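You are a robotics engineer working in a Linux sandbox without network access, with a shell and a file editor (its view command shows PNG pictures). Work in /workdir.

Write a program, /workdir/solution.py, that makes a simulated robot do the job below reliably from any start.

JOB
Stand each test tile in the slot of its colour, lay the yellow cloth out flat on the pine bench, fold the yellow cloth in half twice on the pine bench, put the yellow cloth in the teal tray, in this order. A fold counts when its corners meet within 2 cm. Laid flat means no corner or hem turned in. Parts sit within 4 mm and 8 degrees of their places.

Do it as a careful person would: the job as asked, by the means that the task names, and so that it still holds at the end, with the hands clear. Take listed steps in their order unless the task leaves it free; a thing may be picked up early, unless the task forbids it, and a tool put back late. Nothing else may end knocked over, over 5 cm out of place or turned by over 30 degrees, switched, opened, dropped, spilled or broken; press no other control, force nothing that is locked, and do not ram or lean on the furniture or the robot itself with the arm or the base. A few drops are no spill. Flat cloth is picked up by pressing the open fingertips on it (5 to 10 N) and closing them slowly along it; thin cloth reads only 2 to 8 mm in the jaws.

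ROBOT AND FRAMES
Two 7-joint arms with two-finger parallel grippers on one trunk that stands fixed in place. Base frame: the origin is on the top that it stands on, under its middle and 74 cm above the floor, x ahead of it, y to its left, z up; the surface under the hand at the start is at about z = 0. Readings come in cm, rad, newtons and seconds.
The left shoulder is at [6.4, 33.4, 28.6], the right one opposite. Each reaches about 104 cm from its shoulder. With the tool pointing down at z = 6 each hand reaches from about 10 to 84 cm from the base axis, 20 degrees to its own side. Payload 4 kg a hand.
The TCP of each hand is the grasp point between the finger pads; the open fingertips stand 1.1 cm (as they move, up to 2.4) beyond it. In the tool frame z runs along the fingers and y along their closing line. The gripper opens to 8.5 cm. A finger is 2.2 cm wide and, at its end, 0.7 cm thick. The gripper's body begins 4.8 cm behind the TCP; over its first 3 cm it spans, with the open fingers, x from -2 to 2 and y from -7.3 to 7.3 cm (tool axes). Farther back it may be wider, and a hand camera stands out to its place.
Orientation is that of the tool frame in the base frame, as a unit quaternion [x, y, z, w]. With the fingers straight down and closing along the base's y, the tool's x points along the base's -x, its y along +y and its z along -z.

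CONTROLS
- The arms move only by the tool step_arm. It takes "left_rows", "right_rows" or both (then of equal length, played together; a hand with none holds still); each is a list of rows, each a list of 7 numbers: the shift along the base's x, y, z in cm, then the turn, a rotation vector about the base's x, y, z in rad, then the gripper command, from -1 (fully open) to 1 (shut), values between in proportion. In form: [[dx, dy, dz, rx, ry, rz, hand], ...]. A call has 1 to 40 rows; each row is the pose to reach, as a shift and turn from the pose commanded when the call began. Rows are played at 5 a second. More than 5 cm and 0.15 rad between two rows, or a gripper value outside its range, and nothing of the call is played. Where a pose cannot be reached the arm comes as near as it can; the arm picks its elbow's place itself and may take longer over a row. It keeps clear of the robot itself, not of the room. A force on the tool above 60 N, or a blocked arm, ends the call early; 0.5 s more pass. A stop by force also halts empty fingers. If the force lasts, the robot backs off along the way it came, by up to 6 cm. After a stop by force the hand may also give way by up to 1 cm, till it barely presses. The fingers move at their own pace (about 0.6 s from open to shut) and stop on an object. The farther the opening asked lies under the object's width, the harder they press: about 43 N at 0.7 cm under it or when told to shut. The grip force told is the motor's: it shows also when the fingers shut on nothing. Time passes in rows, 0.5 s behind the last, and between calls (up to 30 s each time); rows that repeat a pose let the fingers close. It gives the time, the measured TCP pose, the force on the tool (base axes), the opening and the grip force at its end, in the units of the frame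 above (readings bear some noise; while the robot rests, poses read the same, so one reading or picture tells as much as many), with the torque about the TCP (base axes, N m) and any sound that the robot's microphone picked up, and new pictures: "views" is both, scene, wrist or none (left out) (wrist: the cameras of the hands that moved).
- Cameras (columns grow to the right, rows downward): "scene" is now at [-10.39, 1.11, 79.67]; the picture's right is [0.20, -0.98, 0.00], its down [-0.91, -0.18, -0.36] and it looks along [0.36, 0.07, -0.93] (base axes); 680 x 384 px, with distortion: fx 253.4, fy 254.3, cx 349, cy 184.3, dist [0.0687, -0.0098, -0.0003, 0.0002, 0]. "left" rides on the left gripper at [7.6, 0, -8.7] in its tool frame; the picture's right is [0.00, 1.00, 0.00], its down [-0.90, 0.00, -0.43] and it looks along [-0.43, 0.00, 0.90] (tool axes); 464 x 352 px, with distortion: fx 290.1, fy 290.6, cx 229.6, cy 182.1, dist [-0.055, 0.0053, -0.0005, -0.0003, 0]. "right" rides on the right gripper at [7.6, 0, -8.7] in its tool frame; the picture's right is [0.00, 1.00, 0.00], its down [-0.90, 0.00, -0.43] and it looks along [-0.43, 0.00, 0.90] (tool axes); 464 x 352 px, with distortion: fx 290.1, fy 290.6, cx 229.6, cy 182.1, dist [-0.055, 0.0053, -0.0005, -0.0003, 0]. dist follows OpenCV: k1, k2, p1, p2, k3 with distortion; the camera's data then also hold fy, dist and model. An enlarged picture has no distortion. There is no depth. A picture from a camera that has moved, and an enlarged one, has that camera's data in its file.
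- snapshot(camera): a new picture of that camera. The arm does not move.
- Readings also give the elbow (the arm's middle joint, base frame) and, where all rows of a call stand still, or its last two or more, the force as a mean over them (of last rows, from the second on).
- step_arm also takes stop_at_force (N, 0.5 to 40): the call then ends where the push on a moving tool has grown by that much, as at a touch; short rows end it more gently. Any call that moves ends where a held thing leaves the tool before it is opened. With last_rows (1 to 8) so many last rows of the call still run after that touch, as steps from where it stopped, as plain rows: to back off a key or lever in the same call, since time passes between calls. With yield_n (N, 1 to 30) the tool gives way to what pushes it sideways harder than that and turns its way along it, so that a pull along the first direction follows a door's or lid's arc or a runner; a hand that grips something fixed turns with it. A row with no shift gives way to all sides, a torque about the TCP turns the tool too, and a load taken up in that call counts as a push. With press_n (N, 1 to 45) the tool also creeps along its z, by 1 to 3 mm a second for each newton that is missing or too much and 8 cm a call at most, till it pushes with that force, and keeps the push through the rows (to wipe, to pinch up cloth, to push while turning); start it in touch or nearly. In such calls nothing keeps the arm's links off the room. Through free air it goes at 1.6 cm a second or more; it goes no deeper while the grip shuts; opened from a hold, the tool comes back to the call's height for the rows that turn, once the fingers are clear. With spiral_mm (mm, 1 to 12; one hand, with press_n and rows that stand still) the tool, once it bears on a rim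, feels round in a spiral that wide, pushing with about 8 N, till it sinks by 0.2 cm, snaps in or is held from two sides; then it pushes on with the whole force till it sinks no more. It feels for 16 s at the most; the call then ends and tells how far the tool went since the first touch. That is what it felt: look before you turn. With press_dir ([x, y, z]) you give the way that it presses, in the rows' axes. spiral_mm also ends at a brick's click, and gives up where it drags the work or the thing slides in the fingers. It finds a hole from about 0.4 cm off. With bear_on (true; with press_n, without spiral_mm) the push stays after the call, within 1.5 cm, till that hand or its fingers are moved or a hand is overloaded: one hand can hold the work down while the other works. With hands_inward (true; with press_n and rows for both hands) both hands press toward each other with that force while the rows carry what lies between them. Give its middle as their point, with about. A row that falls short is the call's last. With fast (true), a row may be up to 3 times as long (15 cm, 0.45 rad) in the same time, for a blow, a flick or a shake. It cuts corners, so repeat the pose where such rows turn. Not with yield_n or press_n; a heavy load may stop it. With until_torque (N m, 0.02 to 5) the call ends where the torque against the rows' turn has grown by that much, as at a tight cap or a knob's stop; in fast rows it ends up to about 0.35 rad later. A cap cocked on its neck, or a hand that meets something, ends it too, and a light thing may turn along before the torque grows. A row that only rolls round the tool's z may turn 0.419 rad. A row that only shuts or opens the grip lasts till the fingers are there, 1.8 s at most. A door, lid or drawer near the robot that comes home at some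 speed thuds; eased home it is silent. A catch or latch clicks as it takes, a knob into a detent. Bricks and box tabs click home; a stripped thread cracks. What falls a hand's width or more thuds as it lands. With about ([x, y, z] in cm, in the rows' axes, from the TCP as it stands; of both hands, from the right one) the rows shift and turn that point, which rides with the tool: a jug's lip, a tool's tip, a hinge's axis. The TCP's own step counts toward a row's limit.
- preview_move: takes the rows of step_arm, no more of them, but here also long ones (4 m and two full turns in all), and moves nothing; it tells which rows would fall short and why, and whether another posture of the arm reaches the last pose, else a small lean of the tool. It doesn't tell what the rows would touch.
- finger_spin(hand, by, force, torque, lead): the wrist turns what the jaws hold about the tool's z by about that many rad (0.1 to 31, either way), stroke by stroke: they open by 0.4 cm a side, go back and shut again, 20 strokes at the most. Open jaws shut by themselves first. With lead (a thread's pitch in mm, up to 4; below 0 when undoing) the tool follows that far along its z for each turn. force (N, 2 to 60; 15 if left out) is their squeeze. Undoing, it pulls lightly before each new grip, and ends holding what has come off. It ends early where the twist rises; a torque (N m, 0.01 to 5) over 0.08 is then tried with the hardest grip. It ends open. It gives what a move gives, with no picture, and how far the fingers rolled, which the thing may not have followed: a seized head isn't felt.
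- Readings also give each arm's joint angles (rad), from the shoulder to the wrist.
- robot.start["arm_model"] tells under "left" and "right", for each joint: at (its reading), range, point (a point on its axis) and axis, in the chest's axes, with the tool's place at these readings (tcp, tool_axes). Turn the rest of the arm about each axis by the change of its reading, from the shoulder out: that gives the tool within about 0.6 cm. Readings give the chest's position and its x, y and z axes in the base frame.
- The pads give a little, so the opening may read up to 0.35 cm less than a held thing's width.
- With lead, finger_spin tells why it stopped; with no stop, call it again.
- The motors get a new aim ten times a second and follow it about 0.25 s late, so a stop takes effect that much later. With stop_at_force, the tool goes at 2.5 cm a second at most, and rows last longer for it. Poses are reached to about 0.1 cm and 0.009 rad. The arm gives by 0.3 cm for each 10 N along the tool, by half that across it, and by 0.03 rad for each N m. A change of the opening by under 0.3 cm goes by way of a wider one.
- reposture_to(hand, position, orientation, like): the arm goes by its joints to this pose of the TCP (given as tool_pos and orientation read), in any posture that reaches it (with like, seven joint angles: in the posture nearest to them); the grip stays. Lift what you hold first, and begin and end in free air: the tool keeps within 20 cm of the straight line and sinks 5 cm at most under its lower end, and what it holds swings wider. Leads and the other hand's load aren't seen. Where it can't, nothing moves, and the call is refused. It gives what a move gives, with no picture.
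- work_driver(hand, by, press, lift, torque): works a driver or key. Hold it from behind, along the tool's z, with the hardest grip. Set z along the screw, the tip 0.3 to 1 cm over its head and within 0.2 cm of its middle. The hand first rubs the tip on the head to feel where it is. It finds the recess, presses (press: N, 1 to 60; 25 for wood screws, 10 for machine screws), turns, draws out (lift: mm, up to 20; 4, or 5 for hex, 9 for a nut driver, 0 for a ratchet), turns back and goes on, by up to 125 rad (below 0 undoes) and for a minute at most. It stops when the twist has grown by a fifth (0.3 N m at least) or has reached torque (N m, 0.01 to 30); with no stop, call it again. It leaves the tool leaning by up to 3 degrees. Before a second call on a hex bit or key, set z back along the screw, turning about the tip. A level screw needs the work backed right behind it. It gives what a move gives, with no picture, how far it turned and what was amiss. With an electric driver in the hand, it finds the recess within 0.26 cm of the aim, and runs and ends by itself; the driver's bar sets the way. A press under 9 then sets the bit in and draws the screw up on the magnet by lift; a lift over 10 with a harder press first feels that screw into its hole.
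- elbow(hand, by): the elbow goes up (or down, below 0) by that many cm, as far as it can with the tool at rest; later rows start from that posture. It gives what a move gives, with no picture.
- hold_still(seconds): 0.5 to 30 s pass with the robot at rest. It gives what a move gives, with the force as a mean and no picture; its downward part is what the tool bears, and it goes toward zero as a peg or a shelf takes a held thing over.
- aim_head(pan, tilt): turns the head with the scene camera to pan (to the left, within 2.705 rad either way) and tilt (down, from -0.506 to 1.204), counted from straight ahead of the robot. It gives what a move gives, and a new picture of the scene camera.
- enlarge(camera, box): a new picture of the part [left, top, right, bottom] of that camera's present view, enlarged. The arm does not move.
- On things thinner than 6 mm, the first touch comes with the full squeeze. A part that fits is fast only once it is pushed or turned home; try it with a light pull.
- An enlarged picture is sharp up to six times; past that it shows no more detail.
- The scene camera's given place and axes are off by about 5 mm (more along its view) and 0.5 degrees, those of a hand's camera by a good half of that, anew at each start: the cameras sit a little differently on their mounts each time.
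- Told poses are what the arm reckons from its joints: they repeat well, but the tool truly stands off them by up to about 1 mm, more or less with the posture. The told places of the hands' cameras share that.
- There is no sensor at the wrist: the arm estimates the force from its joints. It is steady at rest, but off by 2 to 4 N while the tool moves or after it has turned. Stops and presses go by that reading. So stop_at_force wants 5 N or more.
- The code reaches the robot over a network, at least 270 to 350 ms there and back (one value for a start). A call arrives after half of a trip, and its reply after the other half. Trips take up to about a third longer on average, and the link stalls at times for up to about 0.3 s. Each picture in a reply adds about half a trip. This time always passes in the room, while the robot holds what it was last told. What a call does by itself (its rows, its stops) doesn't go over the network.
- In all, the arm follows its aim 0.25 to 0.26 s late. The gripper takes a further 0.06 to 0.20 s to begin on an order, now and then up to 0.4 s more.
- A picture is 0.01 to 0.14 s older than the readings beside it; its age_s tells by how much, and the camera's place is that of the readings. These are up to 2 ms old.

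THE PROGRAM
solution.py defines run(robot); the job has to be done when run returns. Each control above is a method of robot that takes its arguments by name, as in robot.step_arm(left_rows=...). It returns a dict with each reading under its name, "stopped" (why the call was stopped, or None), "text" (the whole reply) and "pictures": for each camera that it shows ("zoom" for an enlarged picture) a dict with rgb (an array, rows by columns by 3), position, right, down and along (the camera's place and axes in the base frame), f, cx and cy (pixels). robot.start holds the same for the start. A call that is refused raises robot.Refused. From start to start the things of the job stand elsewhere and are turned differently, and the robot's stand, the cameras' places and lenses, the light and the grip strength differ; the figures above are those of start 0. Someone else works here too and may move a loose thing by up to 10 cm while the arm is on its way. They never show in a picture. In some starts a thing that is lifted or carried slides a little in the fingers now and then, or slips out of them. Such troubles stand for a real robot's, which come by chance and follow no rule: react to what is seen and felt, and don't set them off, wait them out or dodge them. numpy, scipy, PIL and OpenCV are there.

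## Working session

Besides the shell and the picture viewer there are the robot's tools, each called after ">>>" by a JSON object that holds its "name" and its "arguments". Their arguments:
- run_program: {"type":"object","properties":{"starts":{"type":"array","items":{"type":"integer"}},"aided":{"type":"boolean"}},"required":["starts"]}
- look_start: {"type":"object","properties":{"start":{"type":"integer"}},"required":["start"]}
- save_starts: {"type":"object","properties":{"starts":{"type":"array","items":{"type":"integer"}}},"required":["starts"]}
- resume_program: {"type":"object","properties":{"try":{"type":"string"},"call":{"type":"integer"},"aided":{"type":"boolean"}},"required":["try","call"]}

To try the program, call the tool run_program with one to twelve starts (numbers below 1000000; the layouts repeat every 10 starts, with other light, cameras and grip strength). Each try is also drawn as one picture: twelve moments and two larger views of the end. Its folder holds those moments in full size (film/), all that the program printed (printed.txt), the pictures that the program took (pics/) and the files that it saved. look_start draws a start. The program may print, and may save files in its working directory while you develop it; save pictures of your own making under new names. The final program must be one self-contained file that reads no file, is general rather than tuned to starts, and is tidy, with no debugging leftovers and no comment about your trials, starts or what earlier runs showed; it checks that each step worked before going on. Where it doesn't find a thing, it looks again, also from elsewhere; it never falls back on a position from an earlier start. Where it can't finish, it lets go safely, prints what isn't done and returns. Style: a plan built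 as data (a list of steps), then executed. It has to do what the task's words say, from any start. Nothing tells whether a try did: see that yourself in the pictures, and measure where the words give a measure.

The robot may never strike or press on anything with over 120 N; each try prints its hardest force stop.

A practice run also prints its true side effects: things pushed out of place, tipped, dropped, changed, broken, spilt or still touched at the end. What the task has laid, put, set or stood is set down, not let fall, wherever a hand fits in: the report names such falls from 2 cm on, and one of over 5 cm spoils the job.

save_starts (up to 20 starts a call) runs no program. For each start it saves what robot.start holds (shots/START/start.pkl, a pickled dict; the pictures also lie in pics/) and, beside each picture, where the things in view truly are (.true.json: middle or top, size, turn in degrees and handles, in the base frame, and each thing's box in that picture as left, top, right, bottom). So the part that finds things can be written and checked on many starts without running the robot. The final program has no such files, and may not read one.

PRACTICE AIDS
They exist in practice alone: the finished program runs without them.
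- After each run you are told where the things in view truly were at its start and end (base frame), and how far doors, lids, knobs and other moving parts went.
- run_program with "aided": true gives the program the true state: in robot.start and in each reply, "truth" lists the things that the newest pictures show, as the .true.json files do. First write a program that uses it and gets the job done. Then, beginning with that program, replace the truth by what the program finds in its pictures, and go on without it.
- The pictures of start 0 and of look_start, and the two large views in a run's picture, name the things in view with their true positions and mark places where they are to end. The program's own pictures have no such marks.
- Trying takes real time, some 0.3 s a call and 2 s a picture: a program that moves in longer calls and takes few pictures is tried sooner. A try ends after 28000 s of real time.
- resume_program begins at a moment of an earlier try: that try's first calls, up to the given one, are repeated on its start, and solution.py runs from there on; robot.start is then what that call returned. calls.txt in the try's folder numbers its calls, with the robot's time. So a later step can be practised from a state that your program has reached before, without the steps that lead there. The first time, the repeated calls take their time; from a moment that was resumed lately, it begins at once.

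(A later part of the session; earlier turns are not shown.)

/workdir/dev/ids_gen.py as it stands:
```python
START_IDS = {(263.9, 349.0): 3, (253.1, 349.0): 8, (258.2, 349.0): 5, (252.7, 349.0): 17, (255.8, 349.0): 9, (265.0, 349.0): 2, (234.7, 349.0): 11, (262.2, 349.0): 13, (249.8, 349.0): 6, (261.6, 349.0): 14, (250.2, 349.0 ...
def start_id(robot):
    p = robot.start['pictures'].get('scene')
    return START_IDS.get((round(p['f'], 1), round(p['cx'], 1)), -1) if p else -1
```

View /workdir/tmp/m.png

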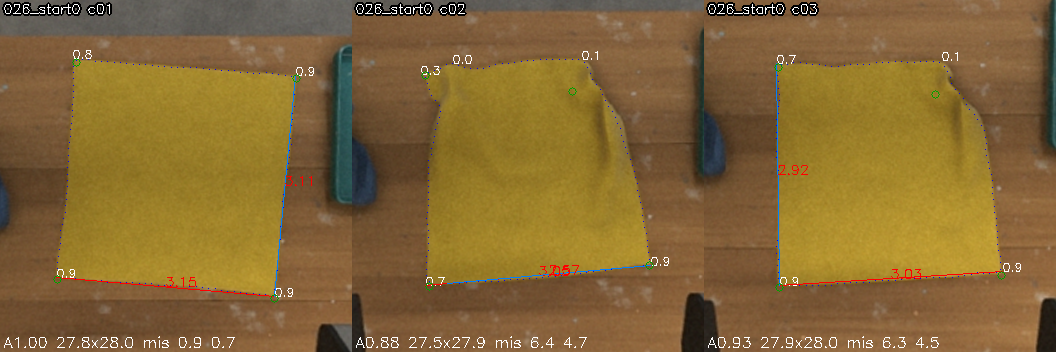

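```bash
cd /workdir; wc -l src/*.py dev/*.py; cat dev/build.sh
```

```text
   278 src/10_motion.py
   158 src/20_vision.py
    86 src/30_shape.py
   164 src/40_parts.py
   103 src/50_job.py
   116 src/55_tiles.py
   254 src/60_cloth.py
   102 src/65_fold.py
    39 src/70_plan.py
    50 dev/base.py
    16 dev/col.py
    26 dev/collect.py
    15 dev/draw.py
    16 dev/e1.py
     8 dev/e10.py
     8 dev/e11.py
    19 dev/e2.py
    23 dev/e3.py
    21 dev/e4.py
    22 dev/e5.py
    17 dev/e6.py
    21 dev/e7.py
    37 dev/e8.py
    13 dev/e9.py
     4 dev/ed.py
    54 dev/hooks.py
     6 dev/ids.py
     4 dev/ids_gen.py
   169 dev/lib.py
    69 dev/mock.py
    14 dev/mont.py
    32 dev/rounds.py
    11 dev/t1.py
    29 dev/t2.py
    22 dev/t3.py
    24 dev/t4.py
    22 dev/t5.py
    19 dev/t6.py
    29 dev/t7.py
    11 dev/t8.py
    27 dev/t9.py
    20 dev/vis.py
    31 dev/x1.py
     4 dev/x2.py
    62 dev/xlib.py
  2275 total
#!/bin/bash
# dev/build.sh extra...   (no args: the final program)
cd /workdir
if [ $# = 0 ]; then cat src/*.py > solution.py; else cat src/*.py dev/ids_gen.py dev/draw.py dev/hooks.py "$@" > solution.py; fi
python3 -m py_compile solution.py && python3 -m pyflakes solution.py 2>/dev/null | head
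```

```bash
cd /workdir; cat src/00*.py src/10_motion.py src/20_vision.py
```

```text
"""Stand the test tiles in their slots, then spread, fold and stow the yellow cloth.

Lengths are in cm and angles in rad, in the base frame. A pose is the vector
[x, y, z, yaw, lean x, lean y, opening]: the place of the shut fingertips, the turn of the hand
about the vertical (0 with its camera toward -x), the way the wrist leans from above the
fingertips, and the opening of the fingers.
"""
import itertools

import cv2
import numpy as np
from scipy.ndimage import gaussian_filter1d, map_coordinates
from scipy.optimize import least_squares
from scipy.spatial.distance import cdist
from scipy.spatial.transform import Rotation

PI = np.pi
HANDS = ('left', 'right')
OTHER = {'left': 'right', 'right': 'left'}
OUTWARD = {'left': np.array([0, 1.0]), 'right': np.array([0, -1.0])}
SHOULDER = {'left': np.array([6.4, 33.4, 28.6]), 'right': np.array([6.4, -33.4, 28.6])}
UPPER_ARM, FOREARM, WRIST_TO_TIP, TCP_TO_TIP, OPEN = 42.1, 31.4, 33.4, 2.4, 8.5
DOWN = Rotation.from_quat([0, 1, 0, 0])
TRAVEL_Z, GIVE_PER_NEWTON = 17.0, 0.03
# Balls that fill a hand: x, y, z from the fingertips in the tool's axes, and the radius.
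HAND_BALLS = np.array([[0, 0, -2, 2], [0, 5, -8, 2.5], [0, -5, -8, 2.5], [7.6, 0, -11, 3],
                       [0, 0, -12, 4], [0, 0, -19, 5], [0, 0, -26, 5.2], [0, 0, -33, 5.5]])


class Trouble(Exception):
    """A step cannot be finished."""


class Askew(Trouble):
    """The cloth has lost its shape and has to be spread again."""


# ---------------------------------------------------------------- geometry

def length(v):
    return float(np.linalg.norm(v))


def unit(v):
    return np.asarray(v, float) / (length(v) + 1e-12)


def heading(v):
    return float(np.arctan2(v[1], v[0]))


def toward(angle):
    return np.array([np.cos(angle), np.sin(angle)])


def across(v):
    return np.array([-v[1], v[0]])


def wrap(angle, period=2 * PI):
    return (angle + period / 2) % period - period / 2


def pose(xy, z, yaw=PI, lean=(0, 0), gap=0.0):
    return np.array([xy[0], xy[1], z, yaw, lean[0], lean[1], gap], float)


def altered(p, xy=None, z=None, yaw=None, lean=None, gap=None):
    p = p.copy()
    for where, value in ((slice(0, 2), xy), (2, z), (3, yaw), (slice(4, 6), lean), (6, gap)):
        if value is not None:
            p[where] = value
    return p


def rotation(p):
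    return Rotation.from_rotvec([-p[5], p[4], 0]) * Rotation.from_rotvec([0, 0, p[3]]) * DOWN


def tcp(p):
    return p[:3] - rotation(p).apply([0, 0, TCP_TO_TIP])


def tip_shortfall(gap):
    """How far open fingertips end short of shut ones."""
    return float(np.interp(gap, [0, 2, 3.5, 5, 6.5, 8.5], [0, 0, 0.1, 0.3, 0.6, 1.3]))


def easy_yaw(hand, xy):
    """The yaw at which the last joint is in the middle of its range."""
    return heading(np.asarray(xy)[:2] - SHOULDER[hand][:2]) + PI


def reach_strain(hand, p):
    """Zero where the wrist is well in reach and the elbow does not swing out behind the robot."""
    wrist = p[:3] - rotation(p).apply([0, 0, WRIST_TO_TIP]) - SHOULDER[hand]
    d = length(wrist)
    bend = np.arccos(np.clip((UPPER_ARM ** 2 + d * d - FOREARM ** 2) / (2 * UPPER_ARM * d), -1, 1))
    return max(0, 27 - d) + max(0, d - 70) + 30 * max(0, np.arcsin(wrist[2] / d) + bend - 1.8)


def strain(hand, p):
    return reach_strain(hand, p) + 30 * max(0, abs(p[3] - easy_yaw(hand, p)) - 2.7)


def eased(hand, p, axis=None, most=0.7):
    """The pose with the least extra lean along the axis that brings it into easy reach."""
    if axis is None:
        axis = unit(p[:2] - SHOULDER[hand][:2])
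    leans = sorted(np.arange(-most, most + 0.01, 0.05), key=abs)
    best = p
    for lean in leans:
        if reach_strain(hand, best) == 0:
            break
        best = min(best, altered(p, lean=p[4:6] + axis * lean), key=lambda q: reach_strain(hand, q))
    return best


def arm_points(hand, p):
    """Points along the upper arm and forearm, with the elbow up, and along the hand."""
    shoulder, along = SHOULDER[hand], rotation(p).apply([0, 0, 1])
    wrist = p[:3] - WRIST_TO_TIP * along
    d, line = length(wrist - shoulder), unit(wrist - shoulder)
    on = np.clip((UPPER_ARM ** 2 + d * d - FOREARM ** 2) / (2 * d), 0, UPPER_ARM)
    elbow = shoulder + on * line + np.sqrt(UPPER_ARM ** 2 - on ** 2) * unit([0, 0, 1] - line * line[2])
    return (np.vstack([np.linspace(shoulder, elbow, 10), np.linspace(elbow, wrist, 10)]),
            np.linspace(wrist, p[:3] - 10 * along, 8))


def crowding(left, right):
    """Zero where the two hands, and the arms behind them, keep well clear of each other."""
    balls = [p[:3] + rotation(p).apply(HAND_BALLS[:, :3]) for p in (left, right)]
    hands = (cdist(*balls) - HAND_BALLS[:, 3, None] - HAND_BALLS[None, :, 3]).min()
    (arm, hand), (other_arm, other_hand) = arm_points('left', left), arm_points('right', right)
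    arms = min(cdist(arm, np.vstack([other_arm, other_hand])).min(), cdist(hand, other_arm).min())
    return 2 * max(0, 0.8 - hands) + max(0, 17.5 - arms)


def look_pose(xy, height, yaw=PI, tilt=0.3):
    """The pose whose camera, at this height, has the spot in the part clear of the fingers."""
    p = pose((0, 0), 0, yaw, toward(yaw) * tilt, OPEN)
    camera, ray = rotation(p).apply([[7.6, 0, -8.7 - TCP_TO_TIP], [-0.26, 0, 0.97]])
    p[:3] = np.array([xy[0], xy[1], 0]) + ray / ray[2] * height - camera
    return p


# ---------------------------------------------------------------- motion

class Rig:
    """The robot, moved by poses."""

    def __init__(self, robot):
        self.robot, self.state, self.aim = robot, dict(robot.start), {}
        self.camera_error = np.zeros(6)
        for hand, sign in (('left', -1), ('right', 1)):
            yaw = easy_yaw(hand, self.state[hand + '_tool_pos'])
            yaw += sign * self.state[hand + '_joint angles'][6]
            self.aim[hand] = pose((0, 0), 0, yaw, gap=self.gap(hand) if self.gap(hand) > 1 else 0)
            self.aim[hand] = self.measured(hand)

    def gap(self, hand):
        return self.state[hand + '_finger_gap']

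    def measured(self, hand):
        turn = Rotation.from_quat(self.state[hand + '_orientation'])
        up, aim = turn.apply([0, 0, -1]), self.aim[hand]
        lean = unit(up[:2]) * np.arccos(np.clip(up[2], -1, 1))
        yaw = (Rotation.from_rotvec([lean[1], -lean[0], 0]) * turn * DOWN.inv()).as_rotvec()[2]
        tip = np.array(self.state[hand + '_tool_pos']) - TCP_TO_TIP * up
        return pose(tip, tip[2], aim[3] + wrap(yaw - aim[3]), lean, aim[6])

    def call(self, control, **arguments):
        reply = getattr(self.robot, control)(**arguments)
        self.state.update({'pictures': {}, **reply})
        return reply

    def rows(self, hand, track):
        back, origin = rotation(self.aim[hand]).inv(), tcp(self.aim[hand])
        return [np.r_[tcp(p) - origin, (rotation(p) * back).as_rotvec(),
                      np.clip(1 - 2 * p[6] / OPEN, -1, 1)].tolist() for p in track]

    def play(self, tracks, **options):
        """Play one call of poses for each hand; tell whether it ran to its end."""
        rows = {hand + '_rows': self.rows(hand, track) for hand, track in tracks.items()}
        reply = self.call('step_arm', **rows, **options)
        complete = not reply['stopped']
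        for hand, track in tracks.items():
            self.aim[hand] = track[-1]
            self.aim[hand] = self.measured(hand)
            miss = self.aim[hand] - track[-1]
            if 'press_n' in options:
                self.aim[hand][2] -= GIVE_PER_NEWTON * options['press_n']
            elif length(miss[:3]) > 1 or length(miss[3:6]) > 0.1:
                complete = False
        return complete

    def tracks(self, ways, step, turn=0.135):
        ways = {hand: [self.aim[hand], *np.atleast_2d(way)] for hand, way in ways.items()}
        tracks = {hand: [] for hand in ways}
        for i in range(max(map(len, ways.values())) - 1):
            legs = {hand: (way[min(i, len(way) - 1)], way[min(i + 1, len(way) - 1)])
                    for hand, way in ways.items()}
            count = int(np.ceil(max(max(length(b[:3] - a[:3]) / step, length(b[3:6] - a[3:6]) / turn, 1)
                                    for a, b in legs.values())))
            for hand, (a, b) in legs.items():
                tracks[hand] += [a + (b - a) * (j + 1) / count for j in range(count)]
        return tracks

    def move(self, ways, step=4.4, hold=0, views='none', despite_loss=False, **options):
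        """Take the hands together through their poses; tell whether they arrived."""
        tracks = {hand: track + track[-1:] * hold for hand, track in self.tracks(ways, step).items()}
        count = total = len(next(iter(tracks.values())))
        while count > 40 or any(length(p[3:6] - self.aim[hand][3:6]) > 2.9
                                for hand, track in tracks.items() for p in track[:count]):
            count -= 1
        complete = self.play({hand: track[:count] for hand, track in tracks.items()},
                             views=views if count == total else 'none', **options)
        if despite_loss and 'left the tool' in (self.state['stopped'] or ''):
            count = min(total - 1, 1 + min(range(count), key=lambda i: sum(
                length(track[i][:3] - self.aim[hand][:3]) for hand, track in tracks.items())))
        elif count == total or not complete:
            return complete
        return self.move({hand: track[count:] for hand, track in tracks.items()}, 4.5, 0, views, despite_loss, **options)

    def reaches(self, ways):
        """Whether the arms could follow these poses without falling short or meeting."""
        rows = {hand + '_rows': self.rows(hand, track[:40]) for hand, track in self.tracks(ways, 25, 0.9).items()}
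        try:
            return 'short' not in self.call('preview_move', **rows)['text']
        except self.robot.Refused:
            return False

    def travel(self, goals, **options):
        """Go up, over the things on the bench and down to the goals."""
        ways, parting = {}, 4.0 * (crowding(*(altered(self.aim[hand], z=TRAVEL_Z) for hand in HANDS)) > 0)
        for hand, goal in goals.items():
            now = self.aim[hand]
            if length(goal[:2] - now[:2]) < 4 and abs(goal[3] - now[3]) < 0.5:
                ways[hand] = [now, now, goal]
            else:
                ways[hand] = [altered(now, xy=now[:2] + parting * OUTWARD[hand], z=max(now[2], TRAVEL_Z)),
                              altered(goal, z=max(goal[2], TRAVEL_Z)), goal]
        return self.move(ways, **options)

    def part(self):
        """Take the hands away from each other, one after the other."""
        for hand in HANDS:
            now = self.aim[hand]
            away = altered(now, xy=now[:2] + 8 * OUTWARD[hand], z=max(now[2], TRAVEL_Z - 4))
            self.move({hand: eased(hand, away)})

    def picture(self, camera):
        """The picture that came with the last call, or else a new one."""
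        if camera not in (self.state.get('pictures') or {}):
            self.call('snapshot', camera=camera)
        picture = dict(self.state['pictures'][camera])
        picture['position'] = np.array(picture['position'], float)
        if camera in HANDS:
            picture['gap'] = self.gap(camera)
        return corrected(picture, self.camera_error) if camera == 'right' else picture

    def look(self, spot, height, yaws=None, also=None):
        """A picture of the spot from the right hand, while the left hand goes to also."""
        now = self.aim['right'][3]
        views = [look_pose(spot, height, yaw, tilt) for yaw in yaws or np.arange(2, 7) * PI / 4
                 for tilt in np.arange(0.3, -0.35, -0.1)]
        view = min(views, key=lambda p: strain('right', p) + 0.3 * abs(p[3] - now)
                   - 3 * p[4:6] @ toward(p[3]))
        goals = {'right': eased('right', view)}
        if also is not None:
            goals['left'] = also
        if any(length(goal - self.aim[hand]) > 0.4 for hand, goal in goals.items()):
            if not self.travel(goals, hold=2, views='wrist'):
                self.part()
                self.travel(goals, hold=2, views='wrist')
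        return self.picture('right')


# ---------------------------------------------------------------- vision

def axes_of(picture):
    return np.array([picture['right'], picture['down'], picture['along']], float)


def distortion(picture, x, y):
    k1, k2, p1, p2, k3 = picture.get('dist', [0] * 5)
    r2 = x * x + y * y
    radial = r2 * (k1 + r2 * (k2 + r2 * k3))
    return (x * radial + 2 * p1 * x * y + p2 * (r2 + 2 * x * x),
            y * radial + p1 * (r2 + 2 * y * y) + 2 * p2 * x * y)


def project(picture, points):
    local = (np.asarray(points, float) - picture['position']) @ axes_of(picture).T
    x, y = (np.clip(local[..., i] / np.maximum(local[..., 2], 0.1), -2, 2) for i in (0, 1))
    dx, dy = distortion(picture, x, y)
    return np.stack([picture['cx'] + picture['f'] * (x + dx),
                     picture['cy'] + picture.get('fy', picture['f']) * (y + dy)], -1)


def on_plane(picture, pixels, z):
    """Where the rays through these pixels meet the height z."""
    pixels = np.asarray(pixels, float)
    x = u = (pixels[..., 0] - picture['cx']) / picture['f']
    y = v = (pixels[..., 1] - picture['cy']) / picture.get('fy', picture['f'])
    for _ in range(6):
        dx, dy = distortion(picture, x, y)
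        x, y = u - dx, v - dy
    rays = np.stack([x, y, np.ones_like(x)], -1) @ axes_of(picture)
    origin = np.asarray(picture['position'], float)
    return origin[:2] + rays[..., :2] * ((z - origin[2]) / np.minimum(rays[..., 2:], -0.05))


def corrected(picture, error):
    """The picture with its camera shifted and turned by error, given in the camera's own axes."""
    axes = axes_of(picture)
    right, down, along = Rotation.from_rotvec(error[3:]).as_matrix() @ axes
    return dict(picture, position=picture['position'] + error[:3] @ axes, right=right, down=down, along=along)


def tints(picture):
    """Per pixel: redness, yellowness and lightness as logarithms, relative to the bench's wood."""
    level = np.log(cv2.GaussianBlur(picture['rgb'].astype(np.float32), (0, 0), 0.7) + 4)
    tint = np.dstack([level[..., 0] - level[..., 1], level[..., 1] - level[..., 2], level[..., 1]])
    woody = (tint[..., 0] > 0.22) & (tint[..., 0] < 0.7) & (np.abs(tint[..., 1] - 1.45 * tint[..., 0]) < 0.3)
    return tint - (np.median(tint[woody], 0) if woody.mean() > 0.03 else np.float32([0.35, 0.5, 4.5]))


COLOURS = {
    'yellow': lambda red, yellow, light: (yellow - 1.45 * red > 0.33) & (yellow > 0.08) & (red > -0.36),
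    'teal': lambda red, yellow, light: (red < -0.5) & (yellow > -0.57) & (yellow < -0.28),
    'blue': lambda red, yellow, light: (red < -0.38) & (yellow < -0.55),
    'green': lambda red, yellow, light: (red < -0.48) & (yellow > -0.25),
    'red': lambda red, yellow, light: (red > 0.15) & (yellow - red < -0.55),
    'cream': lambda red, yellow, light: (red < -0.19) & (red > -0.42) & (yellow > -0.47) & (yellow < -0.05)
    & (light > 0.3) & (light > cv2.dilate(cv2.blur(light, (3, 3)), disc(5)) - 0.2),
}


def coloured(picture, colour):
    if 'tints' not in picture:
        picture['tints'] = tints(picture)
    return COLOURS[colour](*np.moveaxis(picture['tints'], 2, 0))


def unobstructed(picture):
    """The part of a hand's picture that neither its frame nor the fingers cut."""
    rows, columns = np.indices(picture['rgb'].shape[:2])
    clear = (rows > 1) & (rows < rows.max() - 1) & (columns > 1) & (columns < columns.max() - 1)
    if 'gap' in picture:
        clear &= (rows < picture['cy'] + 30) | (np.abs(columns - picture['cx']) < 11.5 * picture['gap'] - 10)
    return clear


def disc(radius):
    return cv2.getStructuringElement(cv2.MORPH_ELLIPSE, (2 * radius + 1, 2 * radius + 1))


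def evenly_spaced(loop):
    """A closed chain of cells, smoothed and with its points one cell apart."""
    loop = gaussian_filter1d(loop.astype(float), 1.2, axis=0, mode='wrap')
    loop = np.vstack([loop, loop[:1]])
    run = np.r_[0, np.cumsum(np.linalg.norm(np.diff(loop, axis=0), axis=1))]
    return np.stack([np.interp(np.arange(0, run[-1] + 0.01), run, loop[:, i]) for i in (0, 1)], -1)


class Patch:
    """The largest patch of one colour, seen from above on a level plane."""
    CELL, HALF = 0.2, 45

    def __init__(self, picture, colour, centre, z):
        self.picture, self.colour, self.z, self.origin = picture, colour, z, np.asarray(centre, float) - self.HALF
        steps = np.arange(0, 2 * self.HALF, self.CELL)
        x, y = np.meshgrid(self.origin[0] + steps, self.origin[1] + steps)
        pixels = project(picture, np.dstack([x, y, np.full_like(x, z)])).astype(np.float32)
        self.seen, self.raw = (cv2.remap(mask.astype(np.float32), pixels, None, cv2.INTER_LINEAR) > 0.5
                               for mask in (unobstructed(picture), coloured(picture, colour)))
        mask = cv2.morphologyEx(np.uint8(self.raw & self.seen), cv2.MORPH_CLOSE, disc(2))
        contours = cv2.findContours(mask, cv2.RETR_EXTERNAL, cv2.CHAIN_APPROX_NONE)[0]
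        self.mask, self.area = np.zeros_like(mask), 0.0
        if contours:
            contour = max(contours, key=cv2.contourArea)
            cv2.drawContours(self.mask, [contour], 0, 1, -1)
            self.area = self.mask.sum() * self.CELL ** 2
            self.outline = self.origin + evenly_spaced(contour[::-1, 0]) * self.CELL  # anticlockwise
            self.middle = self.origin + np.argwhere(self.mask).mean(0)[::-1] * self.CELL
            self.whole = bool(self.seen[cv2.dilate(self.mask, disc(2)) > 0].all())
            self.depths = cv2.distanceTransform(self.mask, cv2.DIST_L2, 5) * self.CELL

    def cells(self, points):
        index = np.round((np.asarray(points) - self.origin) / self.CELL).astype(int)
        index = np.clip(index, 0, len(self.mask) - 1)
        return index[..., 1], index[..., 0]

    def depth(self, points):
        """How far inside the patch the points lie."""
        return self.depths[self.cells(points)]

    def unevenness(self, points):
        """How much the lightness varies among the points; ridges and flaps show in it."""
        pixels = project(self.picture, np.c_[points, np.full(len(points), self.z)])
        return float(map_coordinates(self.picture['tints'][..., 2], pixels.T[::-1], order=1, mode='nearest').std())

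    def deepest(self):
        return self.origin + np.array(np.unravel_index(self.depths.argmax(), self.depths.shape))[::-1] * self.CELL

    def rectangle(self):
        """Middle, the axis nearest to x, and the sizes along and across it."""
        middle, sizes, degrees = cv2.minAreaRect(self.outline.astype(np.float32))
        angle = wrap(np.radians(degrees), PI / 2)
        swapped = abs(wrap(np.radians(degrees) - angle, PI)) > 0.1
        return np.array(middle), toward(angle), np.array(sizes[::-1] if swapped else sizes)

    def unmoved(self, picture, slack):
        """Whether a new picture shows the patch's outline within slack of where it was."""
        new, rim = Patch(picture, self.colour, self.origin + self.HALF, self.z), disc(int(slack / self.CELL))
        near = cv2.dilate(self.mask, disc(int(8 / self.CELL))) > 0
        gone = (cv2.erode(self.mask & self.raw, rim) > 0) & new.seen & (cv2.dilate(np.uint8(new.raw), disc(2)) == 0)
        come = (cv2.dilate(self.mask, rim) == 0) & near & (new.mask > 0)
        return (gone.sum() + come.sum()) * self.CELL ** 2 < 5


def blobs(picture, colour, least):
    """The pixels of each patch of a colour that has at least so many, largest first."""
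    mask = cv2.morphologyEx(np.uint8(coloured(picture, colour)), cv2.MORPH_OPEN, disc(1))
    count, labels, stats, _ = cv2.connectedComponentsWithStats(mask)
    order = sorted(range(1, count), key=lambda i: -stats[i, cv2.CC_STAT_AREA])
    return [np.argwhere(labels == i)[:, ::-1] for i in order if stats[i, cv2.CC_STAT_AREA] >= least]


def glimpse(picture, colour, z):
    """Roughly where the largest patch of a colour within the arms' reach lies, or None."""
    spots = [on_plane(picture, pixels.mean(0), z) for pixels in blobs(picture, colour, 25)]
    return next((spot for spot in spots if 8 < spot[0] < 65 and abs(spot[1]) < 110), None)

cat: 'src/00*.py': No such file or directory
```

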